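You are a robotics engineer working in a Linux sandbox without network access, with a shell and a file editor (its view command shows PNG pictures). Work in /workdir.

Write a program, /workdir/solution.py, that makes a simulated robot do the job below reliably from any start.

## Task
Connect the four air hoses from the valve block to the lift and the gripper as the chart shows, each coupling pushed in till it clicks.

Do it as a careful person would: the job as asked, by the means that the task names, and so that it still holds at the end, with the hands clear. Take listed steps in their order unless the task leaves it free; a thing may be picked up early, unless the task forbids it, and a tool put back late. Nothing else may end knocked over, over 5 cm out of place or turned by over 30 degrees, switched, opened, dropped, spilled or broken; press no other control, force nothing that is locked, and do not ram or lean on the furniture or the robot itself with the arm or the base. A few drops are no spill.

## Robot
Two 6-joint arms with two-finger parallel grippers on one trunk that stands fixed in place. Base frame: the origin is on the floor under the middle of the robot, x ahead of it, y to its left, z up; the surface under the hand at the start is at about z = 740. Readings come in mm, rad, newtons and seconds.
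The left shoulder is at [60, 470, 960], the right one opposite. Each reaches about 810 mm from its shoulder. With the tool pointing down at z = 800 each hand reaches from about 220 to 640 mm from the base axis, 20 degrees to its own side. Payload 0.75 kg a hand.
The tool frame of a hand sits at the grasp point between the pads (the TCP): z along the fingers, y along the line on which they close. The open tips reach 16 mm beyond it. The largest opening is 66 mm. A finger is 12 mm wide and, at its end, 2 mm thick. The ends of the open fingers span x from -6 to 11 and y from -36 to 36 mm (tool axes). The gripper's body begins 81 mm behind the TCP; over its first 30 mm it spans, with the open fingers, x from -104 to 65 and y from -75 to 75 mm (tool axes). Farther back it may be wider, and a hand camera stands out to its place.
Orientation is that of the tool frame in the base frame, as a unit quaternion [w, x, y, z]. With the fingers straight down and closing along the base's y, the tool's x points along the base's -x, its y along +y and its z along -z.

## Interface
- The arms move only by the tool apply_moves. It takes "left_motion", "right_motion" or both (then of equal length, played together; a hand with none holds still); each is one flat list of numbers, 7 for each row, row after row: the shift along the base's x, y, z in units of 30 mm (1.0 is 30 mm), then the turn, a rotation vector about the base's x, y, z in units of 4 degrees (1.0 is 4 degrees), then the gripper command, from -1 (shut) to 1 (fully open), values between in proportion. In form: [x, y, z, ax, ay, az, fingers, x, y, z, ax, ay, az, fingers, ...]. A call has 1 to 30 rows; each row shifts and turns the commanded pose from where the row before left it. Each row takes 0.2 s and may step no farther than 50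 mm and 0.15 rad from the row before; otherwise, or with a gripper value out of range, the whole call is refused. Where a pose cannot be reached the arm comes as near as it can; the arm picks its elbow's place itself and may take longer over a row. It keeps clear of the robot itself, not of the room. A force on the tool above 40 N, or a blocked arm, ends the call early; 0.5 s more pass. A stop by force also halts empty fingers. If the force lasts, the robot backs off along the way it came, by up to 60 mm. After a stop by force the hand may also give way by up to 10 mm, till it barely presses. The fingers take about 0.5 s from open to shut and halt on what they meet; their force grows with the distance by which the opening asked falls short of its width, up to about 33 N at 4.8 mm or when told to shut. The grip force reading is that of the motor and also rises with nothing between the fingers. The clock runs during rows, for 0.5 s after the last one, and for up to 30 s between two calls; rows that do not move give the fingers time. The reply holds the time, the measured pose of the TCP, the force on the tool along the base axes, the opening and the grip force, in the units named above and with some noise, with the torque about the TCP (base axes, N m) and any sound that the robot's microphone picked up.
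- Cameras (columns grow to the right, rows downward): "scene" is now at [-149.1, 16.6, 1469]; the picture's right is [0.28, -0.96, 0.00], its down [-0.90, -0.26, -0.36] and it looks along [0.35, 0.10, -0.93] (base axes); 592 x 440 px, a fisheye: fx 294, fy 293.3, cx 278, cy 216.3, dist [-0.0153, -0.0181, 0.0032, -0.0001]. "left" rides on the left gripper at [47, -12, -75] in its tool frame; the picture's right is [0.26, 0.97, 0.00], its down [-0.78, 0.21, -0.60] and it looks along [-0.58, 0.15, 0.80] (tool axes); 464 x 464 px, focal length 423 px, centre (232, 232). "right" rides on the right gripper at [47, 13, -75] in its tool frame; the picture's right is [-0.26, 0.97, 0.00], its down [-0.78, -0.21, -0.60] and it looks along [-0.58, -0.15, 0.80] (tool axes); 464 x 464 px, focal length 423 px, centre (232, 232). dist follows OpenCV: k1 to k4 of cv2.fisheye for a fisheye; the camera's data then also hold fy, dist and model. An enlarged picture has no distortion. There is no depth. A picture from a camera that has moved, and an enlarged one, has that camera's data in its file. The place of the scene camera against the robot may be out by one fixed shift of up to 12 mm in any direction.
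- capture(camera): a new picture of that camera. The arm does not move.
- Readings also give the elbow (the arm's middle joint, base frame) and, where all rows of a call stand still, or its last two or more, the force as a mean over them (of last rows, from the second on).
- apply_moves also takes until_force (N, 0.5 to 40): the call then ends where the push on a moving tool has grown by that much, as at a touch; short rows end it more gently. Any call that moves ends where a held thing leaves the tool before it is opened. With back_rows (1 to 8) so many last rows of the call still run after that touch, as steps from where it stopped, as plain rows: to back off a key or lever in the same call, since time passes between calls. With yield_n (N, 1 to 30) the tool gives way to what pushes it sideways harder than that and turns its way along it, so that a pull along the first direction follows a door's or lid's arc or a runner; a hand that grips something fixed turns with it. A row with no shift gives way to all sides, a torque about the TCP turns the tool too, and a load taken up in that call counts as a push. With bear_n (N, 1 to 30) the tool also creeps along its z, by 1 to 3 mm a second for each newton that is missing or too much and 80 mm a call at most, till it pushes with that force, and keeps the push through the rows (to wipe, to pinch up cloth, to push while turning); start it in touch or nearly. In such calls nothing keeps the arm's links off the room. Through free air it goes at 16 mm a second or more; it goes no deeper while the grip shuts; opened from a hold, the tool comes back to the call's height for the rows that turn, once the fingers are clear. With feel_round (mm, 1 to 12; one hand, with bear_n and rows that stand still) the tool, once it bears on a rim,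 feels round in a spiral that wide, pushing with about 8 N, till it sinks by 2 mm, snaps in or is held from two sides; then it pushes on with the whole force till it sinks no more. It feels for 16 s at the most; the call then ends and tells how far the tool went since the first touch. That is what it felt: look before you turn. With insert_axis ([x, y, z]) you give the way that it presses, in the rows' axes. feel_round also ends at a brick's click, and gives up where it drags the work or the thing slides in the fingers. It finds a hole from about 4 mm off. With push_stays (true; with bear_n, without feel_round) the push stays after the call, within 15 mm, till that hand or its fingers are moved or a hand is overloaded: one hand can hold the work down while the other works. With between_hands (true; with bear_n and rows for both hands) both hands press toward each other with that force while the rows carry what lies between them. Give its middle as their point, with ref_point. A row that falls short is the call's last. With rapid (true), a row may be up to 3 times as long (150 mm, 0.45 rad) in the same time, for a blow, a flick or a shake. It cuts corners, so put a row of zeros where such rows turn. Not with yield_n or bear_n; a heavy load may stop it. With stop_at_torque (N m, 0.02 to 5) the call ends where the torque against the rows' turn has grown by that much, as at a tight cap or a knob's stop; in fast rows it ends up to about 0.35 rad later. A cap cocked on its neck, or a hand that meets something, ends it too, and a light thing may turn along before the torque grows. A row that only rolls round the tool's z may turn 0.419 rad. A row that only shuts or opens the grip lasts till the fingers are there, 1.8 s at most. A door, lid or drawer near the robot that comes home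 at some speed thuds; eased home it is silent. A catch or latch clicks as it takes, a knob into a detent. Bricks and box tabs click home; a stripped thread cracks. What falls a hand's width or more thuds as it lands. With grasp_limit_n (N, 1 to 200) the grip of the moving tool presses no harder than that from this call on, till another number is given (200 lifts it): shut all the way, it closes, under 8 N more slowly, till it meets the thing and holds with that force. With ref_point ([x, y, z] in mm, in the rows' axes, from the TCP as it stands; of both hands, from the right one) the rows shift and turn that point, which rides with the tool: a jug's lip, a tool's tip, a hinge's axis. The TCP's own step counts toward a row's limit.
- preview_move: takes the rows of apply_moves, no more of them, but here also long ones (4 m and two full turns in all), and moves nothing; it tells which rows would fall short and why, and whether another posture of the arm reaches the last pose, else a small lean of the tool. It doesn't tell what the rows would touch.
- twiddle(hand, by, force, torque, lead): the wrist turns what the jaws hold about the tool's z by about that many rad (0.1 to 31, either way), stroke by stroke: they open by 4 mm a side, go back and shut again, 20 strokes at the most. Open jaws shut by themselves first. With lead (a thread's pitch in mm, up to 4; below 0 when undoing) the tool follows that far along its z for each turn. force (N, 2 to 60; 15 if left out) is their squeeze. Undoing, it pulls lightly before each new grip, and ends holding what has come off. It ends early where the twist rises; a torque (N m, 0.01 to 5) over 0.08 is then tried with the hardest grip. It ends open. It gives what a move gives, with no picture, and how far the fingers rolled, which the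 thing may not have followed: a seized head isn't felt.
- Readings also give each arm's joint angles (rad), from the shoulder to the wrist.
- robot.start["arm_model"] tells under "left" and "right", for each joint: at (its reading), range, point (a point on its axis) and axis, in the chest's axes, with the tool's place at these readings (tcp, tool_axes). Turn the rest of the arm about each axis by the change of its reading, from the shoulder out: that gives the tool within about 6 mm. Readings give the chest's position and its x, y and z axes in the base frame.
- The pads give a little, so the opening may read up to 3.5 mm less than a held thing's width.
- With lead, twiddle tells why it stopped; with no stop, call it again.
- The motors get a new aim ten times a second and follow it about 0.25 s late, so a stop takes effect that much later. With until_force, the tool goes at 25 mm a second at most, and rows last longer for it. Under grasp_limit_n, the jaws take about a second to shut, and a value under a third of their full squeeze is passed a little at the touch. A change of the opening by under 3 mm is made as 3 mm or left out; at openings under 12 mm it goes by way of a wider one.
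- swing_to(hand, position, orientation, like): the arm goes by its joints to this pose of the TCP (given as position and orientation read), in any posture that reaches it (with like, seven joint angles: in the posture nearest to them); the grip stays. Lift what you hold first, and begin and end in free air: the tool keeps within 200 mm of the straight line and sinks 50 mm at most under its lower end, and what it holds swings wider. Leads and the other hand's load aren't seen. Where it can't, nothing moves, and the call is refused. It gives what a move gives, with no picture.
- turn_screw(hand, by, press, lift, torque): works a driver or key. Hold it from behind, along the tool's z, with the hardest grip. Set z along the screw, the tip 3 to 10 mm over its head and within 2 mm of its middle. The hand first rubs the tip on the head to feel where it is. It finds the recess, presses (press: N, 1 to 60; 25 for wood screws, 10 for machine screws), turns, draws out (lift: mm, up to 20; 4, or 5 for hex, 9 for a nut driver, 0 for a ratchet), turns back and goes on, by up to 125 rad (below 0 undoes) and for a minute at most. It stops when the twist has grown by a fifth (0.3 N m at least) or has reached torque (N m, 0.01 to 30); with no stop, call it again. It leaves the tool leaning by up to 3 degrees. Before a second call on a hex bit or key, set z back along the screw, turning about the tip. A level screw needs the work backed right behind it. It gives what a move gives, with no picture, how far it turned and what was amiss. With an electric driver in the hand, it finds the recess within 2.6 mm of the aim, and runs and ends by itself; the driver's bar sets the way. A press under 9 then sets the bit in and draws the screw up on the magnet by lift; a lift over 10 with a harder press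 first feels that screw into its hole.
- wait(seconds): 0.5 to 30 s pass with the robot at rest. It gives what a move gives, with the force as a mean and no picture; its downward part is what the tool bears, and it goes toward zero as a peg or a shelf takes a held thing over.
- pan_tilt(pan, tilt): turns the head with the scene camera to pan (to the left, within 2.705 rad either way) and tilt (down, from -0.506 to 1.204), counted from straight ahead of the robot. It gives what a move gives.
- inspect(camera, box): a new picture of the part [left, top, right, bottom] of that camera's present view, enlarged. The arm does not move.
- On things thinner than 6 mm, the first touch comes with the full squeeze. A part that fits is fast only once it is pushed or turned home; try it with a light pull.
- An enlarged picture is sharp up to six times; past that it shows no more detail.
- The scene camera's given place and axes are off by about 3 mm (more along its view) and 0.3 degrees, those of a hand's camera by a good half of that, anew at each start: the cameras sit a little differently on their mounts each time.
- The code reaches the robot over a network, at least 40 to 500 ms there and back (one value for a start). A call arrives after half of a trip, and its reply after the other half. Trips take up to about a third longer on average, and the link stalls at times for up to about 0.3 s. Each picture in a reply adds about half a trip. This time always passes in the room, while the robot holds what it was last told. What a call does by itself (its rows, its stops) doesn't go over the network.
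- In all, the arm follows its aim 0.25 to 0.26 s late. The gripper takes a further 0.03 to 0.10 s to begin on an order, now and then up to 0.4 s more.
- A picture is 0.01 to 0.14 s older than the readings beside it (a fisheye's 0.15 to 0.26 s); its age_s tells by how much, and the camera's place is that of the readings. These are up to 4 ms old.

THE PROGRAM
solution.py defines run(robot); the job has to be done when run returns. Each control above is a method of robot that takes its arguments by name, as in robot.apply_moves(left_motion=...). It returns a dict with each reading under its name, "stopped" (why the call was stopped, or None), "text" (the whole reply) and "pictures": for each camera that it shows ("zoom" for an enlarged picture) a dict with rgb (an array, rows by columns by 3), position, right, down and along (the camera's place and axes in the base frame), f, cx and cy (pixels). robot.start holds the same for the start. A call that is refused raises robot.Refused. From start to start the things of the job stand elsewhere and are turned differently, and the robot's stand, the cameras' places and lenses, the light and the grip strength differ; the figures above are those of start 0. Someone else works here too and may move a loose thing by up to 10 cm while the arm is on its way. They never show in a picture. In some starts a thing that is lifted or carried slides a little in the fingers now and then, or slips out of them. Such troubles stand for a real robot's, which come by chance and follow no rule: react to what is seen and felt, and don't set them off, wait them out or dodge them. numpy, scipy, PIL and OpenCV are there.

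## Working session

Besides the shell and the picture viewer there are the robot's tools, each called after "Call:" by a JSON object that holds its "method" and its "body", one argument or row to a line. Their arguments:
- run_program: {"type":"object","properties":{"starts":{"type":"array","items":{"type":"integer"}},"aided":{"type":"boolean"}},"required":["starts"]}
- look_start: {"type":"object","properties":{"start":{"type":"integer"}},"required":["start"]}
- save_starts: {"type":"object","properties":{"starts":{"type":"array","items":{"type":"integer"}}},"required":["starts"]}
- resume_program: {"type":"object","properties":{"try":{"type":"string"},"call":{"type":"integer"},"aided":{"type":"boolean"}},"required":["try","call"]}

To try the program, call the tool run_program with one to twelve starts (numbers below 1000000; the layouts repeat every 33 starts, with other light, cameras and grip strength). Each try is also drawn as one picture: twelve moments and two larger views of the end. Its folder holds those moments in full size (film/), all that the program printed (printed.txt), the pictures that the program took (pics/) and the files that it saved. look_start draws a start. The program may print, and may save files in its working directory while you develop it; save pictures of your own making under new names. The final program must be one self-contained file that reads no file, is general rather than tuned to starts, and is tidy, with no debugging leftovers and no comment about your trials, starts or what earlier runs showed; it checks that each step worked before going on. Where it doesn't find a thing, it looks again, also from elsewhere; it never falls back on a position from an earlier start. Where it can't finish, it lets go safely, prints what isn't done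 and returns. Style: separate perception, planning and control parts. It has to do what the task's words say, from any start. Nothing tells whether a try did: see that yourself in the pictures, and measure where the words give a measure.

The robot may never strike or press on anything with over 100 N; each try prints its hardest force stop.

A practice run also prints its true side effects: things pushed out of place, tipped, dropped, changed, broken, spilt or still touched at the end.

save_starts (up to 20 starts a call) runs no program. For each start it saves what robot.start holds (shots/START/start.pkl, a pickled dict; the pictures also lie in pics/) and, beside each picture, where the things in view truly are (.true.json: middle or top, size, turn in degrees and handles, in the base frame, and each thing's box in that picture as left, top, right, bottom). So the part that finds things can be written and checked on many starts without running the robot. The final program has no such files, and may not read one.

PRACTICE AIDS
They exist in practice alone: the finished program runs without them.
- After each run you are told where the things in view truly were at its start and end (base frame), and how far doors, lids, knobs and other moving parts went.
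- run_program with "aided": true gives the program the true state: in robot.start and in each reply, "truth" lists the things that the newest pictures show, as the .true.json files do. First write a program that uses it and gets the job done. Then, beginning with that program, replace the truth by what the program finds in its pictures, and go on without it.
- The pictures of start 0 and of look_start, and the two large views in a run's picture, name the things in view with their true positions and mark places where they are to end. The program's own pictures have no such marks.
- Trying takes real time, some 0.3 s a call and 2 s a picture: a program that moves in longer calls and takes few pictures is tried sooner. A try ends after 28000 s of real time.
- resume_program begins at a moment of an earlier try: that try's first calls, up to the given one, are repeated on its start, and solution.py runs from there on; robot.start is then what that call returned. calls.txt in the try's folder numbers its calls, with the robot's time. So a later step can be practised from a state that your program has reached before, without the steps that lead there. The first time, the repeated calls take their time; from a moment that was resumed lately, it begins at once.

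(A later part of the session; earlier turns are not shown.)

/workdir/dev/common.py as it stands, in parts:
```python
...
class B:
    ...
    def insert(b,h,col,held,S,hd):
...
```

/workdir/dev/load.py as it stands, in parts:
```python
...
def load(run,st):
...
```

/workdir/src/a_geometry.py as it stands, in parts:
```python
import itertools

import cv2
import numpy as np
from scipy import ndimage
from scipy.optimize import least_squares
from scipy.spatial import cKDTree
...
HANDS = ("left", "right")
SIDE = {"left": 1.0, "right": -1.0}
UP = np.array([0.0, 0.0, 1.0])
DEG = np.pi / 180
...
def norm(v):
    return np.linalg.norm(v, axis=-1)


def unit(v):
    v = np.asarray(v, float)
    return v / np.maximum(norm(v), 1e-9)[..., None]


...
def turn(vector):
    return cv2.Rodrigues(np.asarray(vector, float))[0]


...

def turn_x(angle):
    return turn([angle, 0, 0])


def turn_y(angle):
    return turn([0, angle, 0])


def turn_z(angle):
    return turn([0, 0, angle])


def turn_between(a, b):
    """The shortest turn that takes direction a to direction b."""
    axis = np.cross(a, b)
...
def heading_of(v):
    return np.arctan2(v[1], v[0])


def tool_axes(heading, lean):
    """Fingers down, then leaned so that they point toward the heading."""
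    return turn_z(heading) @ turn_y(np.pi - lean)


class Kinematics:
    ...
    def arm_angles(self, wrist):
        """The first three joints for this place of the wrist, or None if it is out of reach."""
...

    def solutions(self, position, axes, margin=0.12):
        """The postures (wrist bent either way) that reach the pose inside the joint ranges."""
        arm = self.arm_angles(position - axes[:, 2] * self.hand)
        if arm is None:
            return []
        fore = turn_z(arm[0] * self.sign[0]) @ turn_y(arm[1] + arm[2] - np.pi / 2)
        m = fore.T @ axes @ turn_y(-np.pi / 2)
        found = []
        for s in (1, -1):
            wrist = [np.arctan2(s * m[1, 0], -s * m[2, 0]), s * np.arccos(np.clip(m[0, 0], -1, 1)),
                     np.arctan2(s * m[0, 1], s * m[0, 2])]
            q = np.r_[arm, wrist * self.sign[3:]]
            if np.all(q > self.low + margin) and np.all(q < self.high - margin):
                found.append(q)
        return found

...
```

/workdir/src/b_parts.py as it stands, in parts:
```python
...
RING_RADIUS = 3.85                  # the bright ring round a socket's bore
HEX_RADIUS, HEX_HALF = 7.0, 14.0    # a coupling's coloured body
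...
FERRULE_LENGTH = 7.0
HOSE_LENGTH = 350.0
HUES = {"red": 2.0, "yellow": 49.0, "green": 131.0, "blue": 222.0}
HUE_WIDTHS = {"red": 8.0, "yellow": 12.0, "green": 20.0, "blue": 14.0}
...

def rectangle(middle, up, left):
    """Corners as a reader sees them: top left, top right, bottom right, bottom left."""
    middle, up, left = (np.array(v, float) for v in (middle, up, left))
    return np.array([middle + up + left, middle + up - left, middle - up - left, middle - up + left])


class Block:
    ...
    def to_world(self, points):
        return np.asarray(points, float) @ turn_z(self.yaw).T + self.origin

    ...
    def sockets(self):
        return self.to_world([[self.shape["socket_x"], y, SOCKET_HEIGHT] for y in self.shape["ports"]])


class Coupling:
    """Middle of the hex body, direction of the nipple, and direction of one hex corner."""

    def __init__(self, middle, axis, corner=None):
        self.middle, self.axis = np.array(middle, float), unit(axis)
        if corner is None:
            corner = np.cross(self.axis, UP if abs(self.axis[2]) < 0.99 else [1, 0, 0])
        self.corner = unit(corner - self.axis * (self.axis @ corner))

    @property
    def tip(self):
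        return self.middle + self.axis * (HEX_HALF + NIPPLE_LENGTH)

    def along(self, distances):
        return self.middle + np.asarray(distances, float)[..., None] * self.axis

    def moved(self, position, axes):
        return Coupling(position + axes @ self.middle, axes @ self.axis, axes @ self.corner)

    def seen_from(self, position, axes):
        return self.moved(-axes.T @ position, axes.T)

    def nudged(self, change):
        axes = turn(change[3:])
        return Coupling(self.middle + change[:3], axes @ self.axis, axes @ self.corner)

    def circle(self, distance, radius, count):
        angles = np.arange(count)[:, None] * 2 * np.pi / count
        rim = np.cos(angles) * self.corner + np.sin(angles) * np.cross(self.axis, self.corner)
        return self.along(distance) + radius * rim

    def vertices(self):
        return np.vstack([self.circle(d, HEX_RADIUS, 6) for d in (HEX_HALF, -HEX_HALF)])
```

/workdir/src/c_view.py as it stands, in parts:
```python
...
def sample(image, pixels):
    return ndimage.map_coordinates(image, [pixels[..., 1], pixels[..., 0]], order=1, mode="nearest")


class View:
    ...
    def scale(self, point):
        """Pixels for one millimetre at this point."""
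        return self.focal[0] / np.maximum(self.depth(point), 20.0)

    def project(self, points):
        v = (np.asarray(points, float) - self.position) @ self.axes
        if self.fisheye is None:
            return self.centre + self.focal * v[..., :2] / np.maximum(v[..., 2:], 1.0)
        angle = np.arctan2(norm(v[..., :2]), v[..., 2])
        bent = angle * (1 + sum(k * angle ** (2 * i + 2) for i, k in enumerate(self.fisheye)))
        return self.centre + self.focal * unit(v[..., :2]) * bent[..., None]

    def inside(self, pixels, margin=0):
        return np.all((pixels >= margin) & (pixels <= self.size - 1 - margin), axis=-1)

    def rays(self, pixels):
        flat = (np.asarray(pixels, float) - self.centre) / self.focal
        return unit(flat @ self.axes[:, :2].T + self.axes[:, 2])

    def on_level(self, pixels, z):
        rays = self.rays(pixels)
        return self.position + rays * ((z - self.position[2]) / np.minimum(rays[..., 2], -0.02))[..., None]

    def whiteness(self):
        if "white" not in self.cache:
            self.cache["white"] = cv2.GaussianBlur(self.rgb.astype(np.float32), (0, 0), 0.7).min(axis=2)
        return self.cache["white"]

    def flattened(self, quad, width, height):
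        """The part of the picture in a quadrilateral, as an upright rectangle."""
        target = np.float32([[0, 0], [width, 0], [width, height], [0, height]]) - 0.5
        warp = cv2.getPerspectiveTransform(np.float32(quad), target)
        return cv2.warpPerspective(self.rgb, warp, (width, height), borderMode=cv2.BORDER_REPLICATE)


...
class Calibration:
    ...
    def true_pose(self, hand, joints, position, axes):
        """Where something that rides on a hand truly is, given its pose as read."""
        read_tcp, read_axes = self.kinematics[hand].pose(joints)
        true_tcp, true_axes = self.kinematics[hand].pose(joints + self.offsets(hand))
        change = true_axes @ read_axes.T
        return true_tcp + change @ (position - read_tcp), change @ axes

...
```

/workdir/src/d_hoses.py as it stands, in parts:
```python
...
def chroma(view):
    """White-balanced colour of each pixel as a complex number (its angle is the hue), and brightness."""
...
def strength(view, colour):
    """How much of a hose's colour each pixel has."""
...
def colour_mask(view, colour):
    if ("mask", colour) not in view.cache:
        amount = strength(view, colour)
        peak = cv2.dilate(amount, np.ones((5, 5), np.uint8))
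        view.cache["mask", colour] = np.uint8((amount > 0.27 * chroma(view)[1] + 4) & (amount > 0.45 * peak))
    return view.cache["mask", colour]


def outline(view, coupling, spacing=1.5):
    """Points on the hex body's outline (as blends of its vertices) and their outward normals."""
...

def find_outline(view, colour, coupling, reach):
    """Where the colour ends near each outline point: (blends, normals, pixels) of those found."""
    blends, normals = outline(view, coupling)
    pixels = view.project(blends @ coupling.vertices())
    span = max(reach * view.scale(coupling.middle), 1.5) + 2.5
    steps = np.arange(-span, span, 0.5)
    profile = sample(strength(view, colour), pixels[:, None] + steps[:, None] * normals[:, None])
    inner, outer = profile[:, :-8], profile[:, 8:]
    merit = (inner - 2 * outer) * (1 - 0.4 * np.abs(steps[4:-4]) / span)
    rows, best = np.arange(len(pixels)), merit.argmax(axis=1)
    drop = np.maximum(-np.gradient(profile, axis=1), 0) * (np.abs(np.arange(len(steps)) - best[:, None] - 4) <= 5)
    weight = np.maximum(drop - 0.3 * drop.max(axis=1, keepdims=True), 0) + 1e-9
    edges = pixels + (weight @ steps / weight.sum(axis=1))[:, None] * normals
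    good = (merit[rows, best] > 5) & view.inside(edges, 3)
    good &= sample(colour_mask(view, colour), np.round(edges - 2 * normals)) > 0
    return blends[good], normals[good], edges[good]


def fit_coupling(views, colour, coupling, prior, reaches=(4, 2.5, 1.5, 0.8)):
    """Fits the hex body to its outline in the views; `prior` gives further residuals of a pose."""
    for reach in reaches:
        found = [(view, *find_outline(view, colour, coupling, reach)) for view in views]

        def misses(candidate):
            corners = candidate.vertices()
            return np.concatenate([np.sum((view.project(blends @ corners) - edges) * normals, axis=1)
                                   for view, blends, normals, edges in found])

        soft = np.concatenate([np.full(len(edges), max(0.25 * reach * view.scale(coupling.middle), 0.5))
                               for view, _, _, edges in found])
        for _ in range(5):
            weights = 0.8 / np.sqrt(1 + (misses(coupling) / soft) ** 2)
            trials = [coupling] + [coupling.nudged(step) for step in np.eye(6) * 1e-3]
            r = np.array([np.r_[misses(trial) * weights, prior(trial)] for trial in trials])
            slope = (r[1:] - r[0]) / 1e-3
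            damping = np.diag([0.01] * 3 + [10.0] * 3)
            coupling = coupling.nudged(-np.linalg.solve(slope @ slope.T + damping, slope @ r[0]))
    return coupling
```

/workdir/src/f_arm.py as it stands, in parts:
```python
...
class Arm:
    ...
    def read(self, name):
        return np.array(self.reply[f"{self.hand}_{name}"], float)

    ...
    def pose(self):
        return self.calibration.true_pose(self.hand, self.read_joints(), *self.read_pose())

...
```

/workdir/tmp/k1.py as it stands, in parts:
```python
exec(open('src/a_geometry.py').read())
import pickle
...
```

```bash
cd /workdir && mkdir -p old && cp src/f_arm.py dev/common.py old/ && python3 - <<'E'
s=open('src/a_geometry.py').read()
s=s.replace('SIDE = {"left": 1.0, "right": -1.0}\n','OTHER = {"left": "right", "right": "left"}\nSIDE = {"left": 1.0, "right": -1.0}\n')
s=s[:s.index("    def solutions(")]+'''    def solve(self, position, axes, margin=0.15):
        """The posture for this pose, clear of the joints' limits and of a straight wrist; or None."""
        arm = self.arm_angles(position - axes[:, 2] * self.hand)
        if arm is None:
            return None
        fore = turn_z(arm[0] * self.sign[0]) @ turn_y(arm[1] + arm[2] - np.pi / 2)
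        m = fore.T @ axes @ turn_y(-np.pi / 2)
        wrist = [np.arctan2(m[1, 0], -m[2, 0]), np.arccos(np.clip(m[0, 0], -1, 1)), np.arctan2(m[0, 1], m[0, 2])]
        q = np.r_[arm, wrist * self.sign[3:]]
        return q if self.leeway(q) > margin else None

    def leeway(self, q):
        """How far a posture is from a joint limit, a straight elbow and a straight wrist."""
        return min(np.min(q - self.low), np.min(self.high - q), q[2] - self.crank - 0.2, q[4] - 0.1)

    def shifted(self, q, shift, margin=0.03):
        """The posture that continues q with the tool moved by `shift`, or None."""
        position, axes = self.pose(q)
        moved = self.solve(position + shift, axes, margin)
        return moved if moved is not None and np.abs(moved - q).max() < 1.3 else None
'''
s=s.replace('''def turn_x(angle):
    return turn([angle, 0, 0])


def turn_y(angle):
    return turn([0, angle, 0])


def turn_z(angle):
    return turn([0, 0, angle])
''','''def turn_x(angle):
    c, s = math.cos(angle), math.sin(angle)
    return np.array([[1.0, 0.0, 0.0], [0.0, c, -s], [0.0, s, c]])


def turn_y(angle):
    c, s = math.cos(angle), math.sin(angle)
    return np.array([[c, 0.0, s], [0.0, 1.0, 0.0], [-s, 0.0, c]])


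def turn_z(angle):
    c, s = math.cos(angle), math.sin(angle)
    return np.array([[c, -s, 0.0], [s, c, 0.0], [0.0, 0.0, 1.0]])
''').replace("import itertools\n","import itertools\nimport math\nfrom collections import namedtuple\n")
s=s.replace('''def tool_axes(''','''def direction(heading):
    return turn_z(heading)[:, 0]


def level(v):
    return v * np.array([1.0, 1.0, 0.0])


def tool_axes(''')
open('src/a_geometry.py','w').write(s)

s=open('src/b_parts.py').read()
s=s.replace("HOSE_LENGTH = 350.0\n","SEAT_DEPTH = 13.0                   # of the nipple in its socket\nHOSE_LENGTH, HOSE_BEND = 363.0, 30.0\n")
s=s.replace('''def rectangle(''','''Box = namedtuple("Box", "middle axes half")


def rectangle(''').replace("}\n\n\nBox =","}\n\nBox =")
s=s.replace('''for y in self.shape["ports"]])


class Coupling:''','''for y in self.shape["ports"]])

    def boxes(self):
        axes = turn_z(self.yaw)
        parts = [Box(self.to_world([(x0 + x1) / 2, (y0 + y1) / 2, top - 50]), axes, [(x1 - x0) / 2, (y1 - y0) / 2, 50])
                 for x0, x1, y0, y1, top in self.shape["boxes"]]
        return parts + [Box(socket - 10 * UP, axes, [8, 8, 10]) for socket in self.sockets()]


class Chart:
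    """The leaning card. Each row has a valve port's number, a coloured bar and where the hose goes."""

    ROWS = (193, 139, 85, 31)
    NUMBER, BAR, GOAL = (-177, -123), (-123, 41), (41, 197)

    def __init__(self, foot, yaw):
        self.foot, self.axes = np.array(foot, float), turn_z(yaw) @ turn_y(29.5 * DEG)

    def point(self, right, up):
        return self.foot + self.axes @ [0, -right, up]

    def bar_ends(self):
        return np.array([[self.point(right, row - 7) for right in self.BAR] for row in self.ROWS])

    def fields(self, column):
        """Corners of the writing in one column, row by row."""
        half = (column[1] - column[0]) / 2 - 4
        return [rectangle(self.point(np.mean(column), row), 16.5 * self.axes[:, 2], half * self.axes[:, 1])
                for row in self.ROWS]

    def box(self):
        return Box(self.point(0, 150) + 40 * self.axes[:, 0], self.axes, [52, 222, 162])


class Coupling:''')
s=s.replace('''    def along(self''','''    @property
    def tail(self):
        return self.middle - self.axis * (HEX_HALF + FERRULE_LENGTH)

    def along(self''')
s+='''
    def dangling_mate(self):
        """About where the hose's other coupling hangs when only this one is held."""
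        sine, cosine = np.sqrt(np.clip([1 - self.axis[2], 1 + self.axis[2]], 0, 2) / 2)
        drop = HOSE_LENGTH - 2 * HOSE_BEND * (1 - cosine) + HEX_HALF + FERRULE_LENGTH
        return Coupling(self.tail - 1.2 * HOSE_BEND * sine * unit(level(self.axis)) - drop * UP, -UP)
'''
open('src/b_parts.py','w').write(s)

s=open('src/d_hoses.py').read()
s=s[:s.index("def find_outline")]+'''def find_outline(view, colour, coupling, reach):
    """Where the colour ends near each outline point: (blends, normals, pixels) of those found."""
    blends, normals = outline(view, coupling)
    pixels = view.project(blends @ coupling.vertices())
    span = max(reach * view.scale(coupling.middle), 1.5) + 2.5
    steps = np.arange(-span, span, 0.5)
    across = pixels[:, None] + steps[:, None] * normals[:, None]
    profile = sample(strength(view, colour), across)
    purity = np.minimum(profile / (sample(chroma(view)[1], across) + 10), 0.4)
    merit = (purity[:, :-8] - 1.5 * purity[:, 8:]) * (1 - 0.4 * np.abs(steps[4:-4]) / span)
    rows, best = np.arange(len(pixels)), merit.argmax(axis=1)
    drop = np.maximum(-np.gradient(profile, axis=1), 0) * (np.abs(np.arange(len(steps)) - best[:, None] - 4) <= 6)
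    weight = np.maximum(drop - 0.3 * drop.max(axis=1, keepdims=True), 0) + 1e-9
    edges = pixels + (weight @ steps / weight.sum(axis=1))[:, None] * normals
    good = (merit[rows, best] > 0.1) & view.inside(edges, 3)
    return blends[good], normals[good], edges[good]


def fit_coupling(views, colour, coupling, prior=None, reaches=(4, 2.5, 1.5, 0.8)):
    """Fits the hex body to its outline in the views; `prior` gives further residuals of a pose."""
    prior = prior or near_to(coupling, 10.0, 0.5)
    for reach in reaches:
        found = [(view, *find_outline(view, colour, coupling, reach)) for view in views]

        def misses(candidate):
            corners = candidate.vertices()
            return np.concatenate([np.sum((view.project(blends @ corners) - edges) * normals, axis=1)
                                   for view, blends, normals, edges in found])

        soft = np.concatenate([np.full(len(edges), max(0.25 * reach * view.scale(coupling.middle), 0.5))
                               for view, _, _, edges in found])
        for _ in range(5):
            weights = 0.8 / np.sqrt(1 + (misses(coupling) / soft) ** 2)
            trials = [coupling] + [coupling.nudged(step) for step in np.eye(6) * 1e-3]
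            r = np.array([np.r_[misses(trial) * weights, prior(trial)] for trial in trials])
            slope = (r[1:] - r[0]) / 1e-3
            damping = np.diag([0.01] * 3 + [10.0] * 3)
            coupling = coupling.nudged(-np.linalg.solve(slope @ slope.T + damping, slope @ r[0]))
    return coupling


def near_to(expected, shift, tilt):
    """A prior for `fit_coupling`: within about `shift` mm and `tilt` rad of this pose."""
    return lambda c: np.r_[(c.middle - expected.middle) / shift, (c.axis - expected.axis) / tilt]


def support(view, colour, coupling, reach=0.8):
    """The share of the coupling's outline that the picture bears out."""
    return len(find_outline(view, colour, coupling, reach)[0]) / max(len(outline(view, coupling)[0]), 1)


def coverage(view, colour, points):
    pixels = view.project(points)
    return sample(np.float32(colour_mask(view, colour)), pixels) * view.inside(pixels)


def thick_patches(view, colour, scale):
    """Middles of the patches of a colour that are about as big as a coupling, the likeliest first."""
    depth = cv2.distanceTransform(colour_mask(view, colour), cv2.DIST_L2, 5) / scale
    count, labels, stats, middles = cv2.connectedComponentsWithStats(np.uint8(depth > 3.6))
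    areas = stats[:, cv2.CC_STAT_AREA] / scale ** 2
    fitting = [i for i in range(1, count) if 12 < areas[i] < 520 and depth[labels == i].max() < 11]
    return [middles[i] for i in sorted(fitting, key=lambda i: abs(np.log(areas[i] / 150)))]


def thin_strands(view, colour, scale):
    """Pixels of each long, thin patch of a colour, the longest first."""
    mask = colour_mask(view, colour)
    depth = cv2.distanceTransform(mask, cv2.DIST_L2, 5) / scale
    count, labels, stats, _ = cv2.connectedComponentsWithStats(mask)
    fitting = [i for i in range(1, count) if stats[i, 2:4].max() > 25 * scale and np.mean(depth[labels == i]) < 2.2]
    return sorted((np.argwhere(labels == i)[:, ::-1] for i in fitting), key=len, reverse=True)


def best_axis(views, colour, middle):
    """The direction in which a hex body, with a hose behind it and none in front, best fills the masks."""
    height = np.linspace(-1, 1, 400)
    angle = np.arange(400) * np.pi * (3 - np.sqrt(5))
    axes = np.c_[np.sqrt(1 - height[:, None] ** 2) * np.c_[np.cos(angle), np.sin(angle)], height]
    probes = np.array([(s, w, 1) for s in (-12, -8, 8, 12) for w in (-4.5, 0, 4.5)]
                      + [(s, w, -1) for s in (-12, -6, 0, 6, 12) for w in (-9, 9)]
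                      + [(s, 0, -0.5 * np.sign(s)) for s in (-30, -27, -24, 24, 27, 30)])
    score = 0
    for view in views:
        sideways = unit(np.cross(axes, middle - view.position))
        points = middle + probes[:, :1] * axes[:, None] + probes[:, 1:2] * sideways[:, None]
        score = score + coverage(view, colour, points) @ probes[:, 2]
    return axes[np.argmax(score)]


def hose_behind(views, colour, coupling):
    """Above zero if the hose joins the coupling at its tail, below zero if at the supposed nipple."""
    def joins(sign):
        stubs = np.array([coupling.circle(sign * distance, 1.5, 4) for distance in (23, 25, 27, 30)])
        return np.mean([coverage(view, colour, stubs).max(axis=1) for view in views])
    return joins(-1) - joins(1)


def find_couplings(views, colour, near):
    """Every coupling of this colour that shows in at least two of the views."""
    patches = [(view, view.rays(pixel)) for view in views for pixel in thick_patches(view, colour, view.scale(near))[:5]]
    found = []
    for (first, a), (second, b) in itertools.combinations(patches, 2):
        if first is second or a @ b > np.cos(8 * DEG):
            continue
        s, t = np.linalg.lstsq(np.c_[a, -b], second.position - first.position, rcond=None)[0]
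        ends = np.array([first.position + s * a, second.position + t * b])
        middle = ends.mean(axis=0)
        if norm(ends[0] - ends[1]) > 9 or norm(middle - near) > 170 or any(norm(c.middle - middle) < 11 for c in found):
            continue
        guess = Coupling(middle, best_axis(views, colour, middle))
        fits = [fit_coupling(views, colour, guess.nudged(np.r_[0, 0, 0, guess.axis * roll])) for roll in (0, 30 * DEG)]
        coupling = max(fits, key=lambda c: sum(support(view, colour, c, 0.3) for view in views))
        if sorted(support(view, colour, coupling, 2.0) for view in views)[-2] > 0.55:
            sign = 1 if hose_behind(views, colour, coupling) >= 0 else -1
            found.append(Coupling(coupling.middle, sign * coupling.axis, coupling.corner))
    return found


def fit_held(view, colour, held, tool, shift, tilt):
    """The pose, in the tool's frame, of a coupling whose flats lie against the fingers."""
    expected = Coupling(held.middle * [1, 0, 1], held.axis * [1, 0, 1], np.cross(held.axis, [0, 1, 0]))
    loosely = near_to(expected, shift, tilt)

    def prior(coupling):
        c = coupling.seen_from(*tool)
        return np.r_[loosely(c), c.middle[1] / 0.5, c.axis[1] / 0.005, c.corner[1] / 0.01]

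    return fit_coupling([view], colour, expected.moved(*tool), prior, (3 * shift + 2, 3, 1.5, 0.8, 0.5)).seen_from(*tool)


def find_socket(view, expected):
    """The middle of a socket's mouth, from the place and size of its bright ring; or None."""
    image = np.log(view.whiteness() + 8)
    angles = np.linspace(0, 2 * np.pi, 32, endpoint=False)
    circle = np.c_[np.cos(angles), np.sin(angles), np.zeros(32)]
    ray = unit(expected - view.position)
    sideways = unit(np.cross(ray, UP))
    frame = np.array([sideways, np.cross(ray, sideways), ray])
    best = expected
    for across, count, along in ((5.0, 51, [0]), (0.4, 9, np.arange(-5, 5.1, 1)), (0.1, 5, np.arange(-1, 1.1, 0.25))):
        spread = np.linspace(-across, across, count)
        middles = best + np.array(list(itertools.product(spread, spread, along))) @ frame
        inner, ring, outer = (sample(image, view.project(middles[:, None] + radius * circle))
                              for radius in (RING_RADIUS - 0.7, RING_RADIUS, RING_RADIUS + 0.7))
        score = np.tanh(2 * (ring - inner)).mean(axis=1) + np.tanh(2 * (ring - outer)).mean(axis=1)
        best = middles[score.argmax()]
    return best if score.max() > 0.5 else None


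# ======================================================================================
# Perception: the chart
# ======================================================================================

def find_chart(view, bench):
    """The chart and the colours of its rows from the top down, found by its four bars; or None."""
    bars = []
    for colour in HUES:
        count, labels, stats, _ = cv2.connectedComponentsWithStats(colour_mask(view, colour))
        for i in 1 + np.argsort(-stats[1:, cv2.CC_STAT_AREA])[:6]:
            pixels = np.argwhere(labels == i)[:, ::-1].astype(float)
            if len(pixels) < 150:
                break
            spread, axes = np.linalg.eigh(np.cov(pixels.T))
            width, length = np.sqrt(12 * np.abs(spread))
            if 9 * width < length < 26 * width and len(pixels) > 0.88 * width * length:
                ends = pixels.mean(axis=0) + np.outer([-0.5, 0.5], length * axes[:, 1])
                bars.append((colour, sorted(ends, key=lambda end: -heading_of(view.rays(end)))))
                break
    if len(bars) < len(HUES):
        return None
    bars.sort(key=lambda bar: -view.rays(bar[1])[:, 2].sum())
    seen = np.array([ends for _, ends in bars])

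    def misses(x):
        return (view.project(Chart([x[0], x[1], bench], x[2]).bar_ends()) - seen).ravel()

    fit = least_squares(misses, [*view.on_level(seen[-1].mean(axis=0), bench + 20)[:2], 0], loss="soft_l1")
    chart = Chart([*fit.x[:2], bench], fit.x[2])
    if np.median(np.abs(fit.fun)) > 4 * view.scale(chart.foot):
        return None
    return chart, [colour for colour, _ in bars]


def last_word(view, corners, words):
    """The last of so many words in a field, as a normalised pattern; zeros if there is no writing."""
    size = np.int32(5 * norm(corners[[1, 3]] - corners[0]))
    grey = np.float32(view.flattened(view.project(corners), *size.tolist())).mean(axis=2)
    paper, darkest = np.percentile(grey, [70, 1])
    ink = np.clip((paper - grey) / max(paper - darkest, 25), 0, 1)
    labels, _ = ndimage.label(ink > 0.45)
    letters = [i + 1 for i, (rows, _) in enumerate(ndimage.find_objects(labels))
               if 0.22 * size[1] < rows.stop - rows.start < size[1]]
    rows, columns = (np.unique(index) for index in np.nonzero(np.isin(labels, letters)))
    if len(columns) < 5:
        return np.zeros(64 * 24)
    first = columns[np.diff(columns).argmax() + 1] if words > 1 else columns[0]
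    word = cv2.resize(ink[rows[0]:rows[-1] + 1, first:columns[-1] + 1], (64, 24), interpolation=cv2.INTER_AREA)
    word = cv2.GaussianBlur(word, (0, 0), 1.0).ravel()
    return unit(word - word.mean())


def read_chart(view, chart, colours, blocks, block_views):
    """For each colour its two ports, by comparing the chart's writing with the blocks' labels; or None."""
    wiring = {colour: [] for colour in colours}
    for column, kinds, words in ((Chart.NUMBER, ["valve"], 1), (Chart.GOAL, ["lift", "gripper"], 2)):
        ports = [(kind, i) for kind in kinds for i in range(len(blocks[kind].sockets()))]
        labels = np.array([last_word(block_views[kind], blocks[kind].labels()[i], 1) for kind, i in ports])
        likeness = np.array([last_word(view, field, words) for field in chart.fields(column)]) @ labels.T
        rows, chosen = linear_sum_assignment(-likeness)
        if np.sum((likeness[rows, chosen] > 0.7) & (likeness.argmax(axis=1) == chosen)) < len(rows) - 1:
            return None
        for colour, i in zip(colours, chosen):
            wiring[colour].append(ports[i])
    return wiring
'''
open('src/d_hoses.py','w').write(s)
s=open('src/a_geometry.py').read().replace("import least_squares","import least_squares, linear_sum_assignment"); open('src/a_geometry.py','w').write(s)
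E
cat > tmp/t.py <<'E'
import sys,time; sys.path.insert(0,'dev')
import load as L
from load import *
o=L.linear_sum_assignment
def ls(m):
    r=o(m); print(-m[r],np.sort(-m,1)[:,-2],end=' '); return r
L.linear_sum_assignment=ls
for st in (0,7,17,18):
    cal,V,log=load(9,st); f=find_chart(V[5],cal.bench)
    print(f[0].foot,list(read_chart(V[5],*f,cal.blocks,dict(zip(cal.blocks,V[2:5]))).values()))
cal,V,log=load(18,0)
for i,col in zip((15,29,43,57),('blue','green','yellow','red')):
    t=time.time(); near=V[i].position+200*V[i].axes[:,2]
    print(col,[(c.middle,c.axis) for c in find_couplings(V[i:i+2],col,near)],round(time.time()-t,1))
    near=V[i+5].position+120*V[i+5].axes[:,2]
    print('  air',[(c.middle,c.axis) for c in find_couplings(V[i+4:i+6],col,near)])
    def tool(v):
        r=v.e['r']; h=v.camera; return cal.true_pose(h,v.joints,np.array(r[h+'_position']),Rotation.from_quat(np.roll(r[h+'_orientation'],-1)).as_matrix())
    for h in HANDS:
      for j in (3,6,8,10):
        v=V[i+j]
        if v.camera!=h: continue
        k=fit_held(v,col,Coupling([1.5,0,12.5],[.83,0,.56]),tool(v),3,.1); S=np.vstack([b.sockets() for b in cal.blocks.values()]); S=S[norm(S-tool(v)[0]).argmin()]
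        f=find_socket(v,S) if j>6 else None
        print('   ',h,k.tip,round(np.arcsin(k.axis[2])/DEG,1),round(support(v,col,k.moved(*tool(v))),2),None if f is None else f-S)
E
python3 tmp/t.py
```

```text
[0.99 0.98 0.99 0.99] [0.31 0.62 0.56 0.07] [0.99 1.   1.   0.99] [0.23 0.1  0.03 0.25] [659.24  76.7  741.78] [[('valve', 0), ('lift', 1)], [('valve', 1), ('lift', 0)], [('valve', 2), ('gripper', 1)], [('valve', 3), ('gripper', 0)]]
[1.   0.98 0.99 1.  ] [0.32 0.6  0.53 0.1 ] [0.98 1.   0.99 0.97] [0.26 0.09 0.03 0.17] [526.74  31.31 738.32] [[('valve', 0), ('lift', 1)], [('valve', 1), ('lift', 0)], [('valve', 2), ('gripper', 1)], [('valve', 3), ('gripper', 0)]]
[0.99 1.   0.98 0.99] [0.29 0.63 0.58 0.08] [0.98 1.   0.99 0.98] [0.24 0.09 0.02 0.22] [ 565.53 -220.18  740.73] [[('valve', 0), ('lift', 1)], [('valve', 1), ('lift', 0)], [('valve', 2), ('gripper', 1)], [('valve', 3), ('gripper', 0)]]
[0.99 0.96 0.96 0.98] [0.32 0.62 0.53 0.03] [0.99 0.99 0.99 0.99] [0.23 0.12 0.06 0.24] [561.59 -32.17 740.68] [[('valve', 0), ('lift', 1)], [('valve', 1), ('lift', 0)], [('valve', 2), ('gripper', 1)], [('valve', 3), ('gripper', 0)]]
blue [(array([383.42, 269.02, 746.53]), array([-0.99, -0.15,  0.  ])), (array([390.71, 218.24, 747.84]), array([-0.99, -0.15, -0.  ]))] 0.3
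  air [(array([340.83,  15.47, 995.1 ]), array([-0.02,  0.03, -1.  ]))]
    left [22.2  -0.72 29.03] 36.9 0.54 None
    left [24.96 -0.67 27.57] 31.6 0.71 [-0.32 -1.36  1.65]
    right [18.8   0.65 24.32] 30.3 0.82 None
    right [18.87  0.85 25.06] 31.9 0.69 [-0.34  0.1   0.09]
green [(array([ 260.41, -268.56,  746.1 ]), array([-0.99,  0.15, -0.  ]))] 0.2
  air [(array([351.33, -33.34, 986.48]), array([ 0.02, -0.08, -1.  ]))]
    left [32.63 -0.56  2.85] 29.9 0.87 None
    left [32.55 -0.28  2.71] 32.1 0.88 [-0.33  0.11  0.72]
    right [26.61  0.12 22.13] 32.2 0.63 None
    right [23.46  0.22 25.77] 36.2 0.71 [0.38 0.66 0.16]
yellow [(array([277.8 , 392.46, 746.13]), array([-0.96,  0.28,  0.01]))] 0.1
  air [(array([335.13,  18.2 , 992.53]), array([-0.06,  0.02, -1.  ]))]
    left [24.17 -0.77 28.61] 34.6 0.58 None
    left [25.89 -0.12 29.01] 32.8 0.65 [-0.12 -1.23  0.96]
    right [18.33  0.73 22.59] 33.2 0.69 None
    right [18.04  1.14 22.67] 33.6 0.67 [-1.09  0.59 -0.57]
red [(array([ 433.2 , -406.71,  746.36]), array([-0.98, -0.2 ,  0.01]))] 0.1
  air [(array([ 337.2 ,  -15.91, 1001.67]), array([-0.02, -0.04, -1.  ]))]
    left [20.59 -0.44 25.54] 32.0 0.73 None
    left [19.84 -0.38 26.69] 36.3 0.65 [-1.31  0.27  1.73]
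    right [25.08  0.1  26.54] 34.6 0.58 None
    right [24.31  0.52 26.75] 31.8 0.62 [-0.55  0.04  0.56]
```

```bash
cd /workdir; ls; ls src dev tmp runs; wc -l src/*.py dev/*.py; cat src/a_geometry.py src/b_parts.py
```

```text
dev
exp.py
mont.py
old
pics
runs
shots
show.py
solution.py
src
start0
tmp
dev:
__pycache__
base.py
common.py
load.py
quads.py
rec.py

runs:
002_start1
004_start0
005_start0
006_start0
007_start0
008_start0
008_start17
008_start18
008_start7
009_start0
009_start17
009_start18
009_start7
010_start0
011_start0
012_start0
013_start0
014_start0
014_start1
015_start0
016_start0
017_start0
018_start0
019_start0

src:
a_geometry.py
b_parts.py
c_view.py
d_hoses.py
f_arm.py

tmp:
a.png
ba.pkl
cams.pkl
dim.py
exp15.py
exp18.py
fr.py
hull.npy
hull.py
k1.py
lay.png
m1.py
m2.py
m3.py
m4.py
m5.py
m6.py
m7.py
m8.py
s0.png
s1.png
s2.png
sag.py
t.py
v.py
v2.py
views.pkl
x.pkl
  160 src/a_geometry.py
  131 src/b_parts.py
  227 src/c_view.py
  267 src/d_hoses.py
  101 src/f_arm.py
  100 dev/base.py
   96 dev/common.py
   28 dev/load.py
   30 dev/quads.py
   20 dev/rec.py
 1160 total
import itertools
import math
from collections import namedtuple

import cv2
import numpy as np
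from scipy import ndimage
from scipy.optimize import least_squares, linear_sum_assignment
from scipy.spatial import cKDTree
from scipy.spatial.transform import Rotation

# ======================================================================================
# Geometry (mm and rad)
# ======================================================================================

HANDS = ("left", "right")
OTHER = {"left": "right", "right": "left"}
SIDE = {"left": 1.0, "right": -1.0}
UP = np.array([0.0, 0.0, 1.0])
DEG = np.pi / 180
JOINTS = [0, 1, 3, 4, 5, 6]


def norm(v):
    return np.linalg.norm(v, axis=-1)


def unit(v):
    v = np.asarray(v, float)
    return v / np.maximum(norm(v), 1e-9)[..., None]


def wrap(angle):
    return (angle + np.pi) % (2 * np.pi) - np.pi


def turn(vector):
    return cv2.Rodrigues(np.asarray(vector, float))[0]


def turn_vector(matrix):
    return Rotation.from_matrix(matrix).as_rotvec()


def turn_x(angle):
    c, s = math.cos(angle), math.sin(angle)
    return np.array([[1.0, 0.0, 0.0], [0.0, c, -s], [0.0, s, c]])


def turn_y(angle):
    c, s = math.cos(angle), math.sin(angle)
    return np.array([[c, 0.0, s], [0.0, 1.0, 0.0], [-s, 0.0, c]])


def turn_z(angle):
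    c, s = math.cos(angle), math.sin(angle)
    return np.array([[c, -s, 0.0], [s, c, 0.0], [0.0, 0.0, 1.0]])


def turn_between(a, b):
    """The shortest turn that takes direction a to direction b."""
    axis = np.cross(a, b)
    return turn(unit(axis) * np.arctan2(norm(axis), np.dot(a, b)))


def orthonormal(matrix):
    u, _, vt = np.linalg.svd(matrix)
    return u @ vt


def heading_of(v):
    return np.arctan2(v[1], v[0])


def direction(heading):
    return turn_z(heading)[:, 0]


def level(v):
    return v * np.array([1.0, 1.0, 0.0])


def tool_axes(heading, lean):
    """Fingers down, then leaned so that they point toward the heading."""
    return turn_z(heading) @ turn_y(np.pi - lean)


class Kinematics:
    """Closed-form kinematics of one arm, sized from the robot's own arm model."""

    def __init__(self, model, chest):
        at = np.array(model["at"])[JOINTS]
        points = np.array(model["point"])[JOINTS] + chest
        axes = np.array(model["axis"])[JOINTS]
        tcp = np.array(model["tcp"]) + chest
        self.low, self.high = np.array(model["range"])[JOINTS].T
        self.shoulder = points[1]
        upper, fore, hand = points[2] - points[1], points[4] - points[2], tcp - points[4]
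        self.upper, self.fore, self.hand = norm(upper), norm(fore), norm(hand)
        self.sign = np.sign([axes[0][2], 1, 1, axes[3] @ fore, 1, axes[5] @ hand])
        outward = turn_z(self.sign[0] * at[0])[:, 0]
        self.crank = np.arctan2(upper @ outward, upper[2]) - at[1]

    def chain(self, q):
        """Elbow, wrist, TCP, tool axes and the six joint axes."""
        a = q * self.sign
        base = turn_z(a[0])
        elbow = self.shoulder + base @ turn_y(a[1] + self.crank)[:, 2] * self.upper
        fore = base @ turn_y(a[1] + a[2] - np.pi / 2) @ turn_x(a[3])
        wrist = elbow + fore[:, 0] * self.fore
        tool = fore @ turn_y(a[4]) @ turn_x(a[5]) @ turn_y(np.pi / 2)
        axes = np.array([UP, base[:, 1], base[:, 1], fore[:, 0], fore[:, 1], tool[:, 2]])
        return elbow, wrist, wrist + tool[:, 2] * self.hand, tool, axes * self.sign[:, None]

    def pose(self, q):
        return self.chain(q)[2:4]

    def jacobian(self, q, point=None):
        elbow, wrist, tcp, _, axes = self.chain(q)
        pivots = np.array([self.shoulder, self.shoulder, elbow, wrist, wrist, wrist])
        return np.vstack([np.cross(axes, (tcp if point is None else point) - pivots).T, axes.T])

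    def step(self, q, position, axes, damping=10.0):
        """The small change of the joints that takes the tool from posture q to a pose close by."""
        here, turned = self.pose(q)
        slope = self.jacobian(q) * np.array([1, 1, 1, 150, 150, 150])[:, None]
        miss = np.r_[position - here, 150 * turn_vector(axes @ turned.T)]
        return np.linalg.solve(slope.T @ slope + damping ** 2 * np.eye(6), slope.T @ miss)

    def arm_angles(self, wrist):
        """The first three joints for this place of the wrist, or None if it is out of reach."""
        d = wrist - self.shoulder
        reach = norm(d)
        if not 60 < reach < self.upper + self.fore - 0.5:
            return None
        at_shoulder = np.arccos((self.upper ** 2 + reach ** 2 - self.fore ** 2) / (2 * self.upper * reach))
        at_elbow = np.arccos((self.upper ** 2 + self.fore ** 2 - reach ** 2) / (2 * self.upper * self.fore))
        slope = np.arccos(d[2] / reach) - at_shoulder
        return np.array([heading_of(d) * self.sign[0], slope - self.crank, np.pi - at_elbow + self.crank])

    def solve(self, position, axes, margin=0.15):
        """The posture for this pose, clear of the joints' limits and of a straight wrist; or None."""
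        arm = self.arm_angles(position - axes[:, 2] * self.hand)
        if arm is None:
            return None
        fore = turn_z(arm[0] * self.sign[0]) @ turn_y(arm[1] + arm[2] - np.pi / 2)
        m = fore.T @ axes @ turn_y(-np.pi / 2)
        wrist = [np.arctan2(m[1, 0], -m[2, 0]), np.arccos(np.clip(m[0, 0], -1, 1)), np.arctan2(m[0, 1], m[0, 2])]
        q = np.r_[arm, wrist * self.sign[3:]]
        return q if self.leeway(q) > margin else None

    def leeway(self, q):
        """How far a posture is from a joint limit, a straight elbow and a straight wrist."""
        return min(np.min(q - self.low), np.min(self.high - q), q[2] - self.crank - 0.2, q[4] - 0.1)

    def shifted(self, q, shift, margin=0.03):
        """The posture that continues q with the tool moved by `shift`, or None."""
        position, axes = self.pose(q)
        moved = self.solve(position + shift, axes, margin)
        return moved if moved is not None and np.abs(moved - q).max() < 1.3 else None


# ======================================================================================
# The parts of the job
# ======================================================================================

BENCH_Z = 740.0                     # nominal; refined by the calibration
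BLOCK_HEIGHT = 40.3                 # bench to the labels on a block's top
SOCKET_HEIGHT = 16.0
RING_RADIUS = 3.85                  # the bright ring round a socket's bore
HEX_RADIUS, HEX_HALF = 7.0, 14.0    # a coupling's coloured body
NIPPLE_RADIUS, NIPPLE_LENGTH = 2.5, 14.0
FERRULE_LENGTH = 7.0
SEAT_DEPTH = 13.0                   # of the nipple in its socket
HOSE_LENGTH, HOSE_BEND = 363.0, 30.0
HUES = {"red": 2.0, "yellow": 49.0, "green": 131.0, "blue": 222.0}
HUE_WIDTHS = {"red": 8.0, "yellow": 12.0, "green": 20.0, "blue": 14.0}

# A block's frame lies in the middle of its row of port labels, x toward the sockets.
BLOCK_SHAPES = {
    "valve": dict(ports=(75, 25, -25, -75), label=(10, 13), socket_x=24.1, name_x=-12.1, name_half=60,
                  boxes=[(-12, 66, -104, 104, 0), (-19, 75, -125, 125, -33), (44, 66, -92, 92, 20)]),
    "lift": dict(ports=(28, -28), label=(9, 22), socket_x=25.0, name_x=-13.3, name_half=30,
                 boxes=[(-13, 41, -84, 54, 0), (-22, 51, -100, 71, -33)]),
    "gripper": dict(ports=(28, -28), label=(9, 22), socket_x=25.0, name_x=-13.3, name_half=40,
                    boxes=[(-13, 41, -54, 54, 0), (-8, 36, -86, -54, -8), (-22, 51, -100, 71, -33)]),
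}

Box = namedtuple("Box", "middle axes half")


def rectangle(middle, up, left):
    """Corners as a reader sees them: top left, top right, bottom right, bottom left."""
    middle, up, left = (np.array(v, float) for v in (middle, up, left))
    return np.array([middle + up + left, middle + up - left, middle - up - left, middle - up + left])


class Block:
    """The valve block, the lift or the gripper, screwed to the bench."""

    def __init__(self, kind, origin, yaw):
        self.kind, self.shape = kind, BLOCK_SHAPES[kind]
        self.origin, self.yaw = np.array(origin, float), yaw

    def to_world(self, points):
        return np.asarray(points, float) @ turn_z(self.yaw).T + self.origin

    def labels(self):
        """Corners of the port labels and, last, of the name plate on the front."""
        s = self.shape
        tops = [rectangle([0, y, 0], [s["label"][0], 0, 0], [0, s["label"][1], 0]) for y in s["ports"]]
        return self.to_world(tops + [rectangle([s["name_x"], 0, -18.3], [0, 0, 9.1], [0, s["name_half"], 0])])

    def sockets(self):
        return self.to_world([[self.shape["socket_x"], y, SOCKET_HEIGHT] for y in self.shape["ports"]])

    def boxes(self):
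        axes = turn_z(self.yaw)
        parts = [Box(self.to_world([(x0 + x1) / 2, (y0 + y1) / 2, top - 50]), axes, [(x1 - x0) / 2, (y1 - y0) / 2, 50])
                 for x0, x1, y0, y1, top in self.shape["boxes"]]
        return parts + [Box(socket - 10 * UP, axes, [8, 8, 10]) for socket in self.sockets()]


class Chart:
    """The leaning card. Each row has a valve port's number, a coloured bar and where the hose goes."""

    ROWS = (193, 139, 85, 31)
    NUMBER, BAR, GOAL = (-177, -123), (-123, 41), (41, 197)

    def __init__(self, foot, yaw):
        self.foot, self.axes = np.array(foot, float), turn_z(yaw) @ turn_y(29.5 * DEG)

    def point(self, right, up):
        return self.foot + self.axes @ [0, -right, up]

    def bar_ends(self):
        return np.array([[self.point(right, row - 7) for right in self.BAR] for row in self.ROWS])

    def fields(self, column):
        """Corners of the writing in one column, row by row."""
        half = (column[1] - column[0]) / 2 - 4
        return [rectangle(self.point(np.mean(column), row), 16.5 * self.axes[:, 2], half * self.axes[:, 1])
                for row in self.ROWS]

    def box(self):
        return Box(self.point(0, 150) + 40 * self.axes[:, 0], self.axes, [52, 222, 162])


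class Coupling:
    """Middle of the hex body, direction of the nipple, and direction of one hex corner."""

    def __init__(self, middle, axis, corner=None):
        self.middle, self.axis = np.array(middle, float), unit(axis)
        if corner is None:
            corner = np.cross(self.axis, UP if abs(self.axis[2]) < 0.99 else [1, 0, 0])
        self.corner = unit(corner - self.axis * (self.axis @ corner))

    @property
    def tip(self):
        return self.middle + self.axis * (HEX_HALF + NIPPLE_LENGTH)

    @property
    def tail(self):
        return self.middle - self.axis * (HEX_HALF + FERRULE_LENGTH)

    def along(self, distances):
        return self.middle + np.asarray(distances, float)[..., None] * self.axis

    def moved(self, position, axes):
        return Coupling(position + axes @ self.middle, axes @ self.axis, axes @ self.corner)

    def seen_from(self, position, axes):
        return self.moved(-axes.T @ position, axes.T)

    def nudged(self, change):
        axes = turn(change[3:])
        return Coupling(self.middle + change[:3], axes @ self.axis, axes @ self.corner)

    def circle(self, distance, radius, count):
        angles = np.arange(count)[:, None] * 2 * np.pi / count
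        rim = np.cos(angles) * self.corner + np.sin(angles) * np.cross(self.axis, self.corner)
        return self.along(distance) + radius * rim

    def vertices(self):
        return np.vstack([self.circle(d, HEX_RADIUS, 6) for d in (HEX_HALF, -HEX_HALF)])

    def dangling_mate(self):
        """About where the hose's other coupling hangs when only this one is held."""
        sine, cosine = np.sqrt(np.clip([1 - self.axis[2], 1 + self.axis[2]], 0, 2) / 2)
        drop = HOSE_LENGTH - 2 * HOSE_BEND * (1 - cosine) + HEX_HALF + FERRULE_LENGTH
        return Coupling(self.tail - 1.2 * HOSE_BEND * sine * unit(level(self.axis)) - drop * UP, -UP)
```

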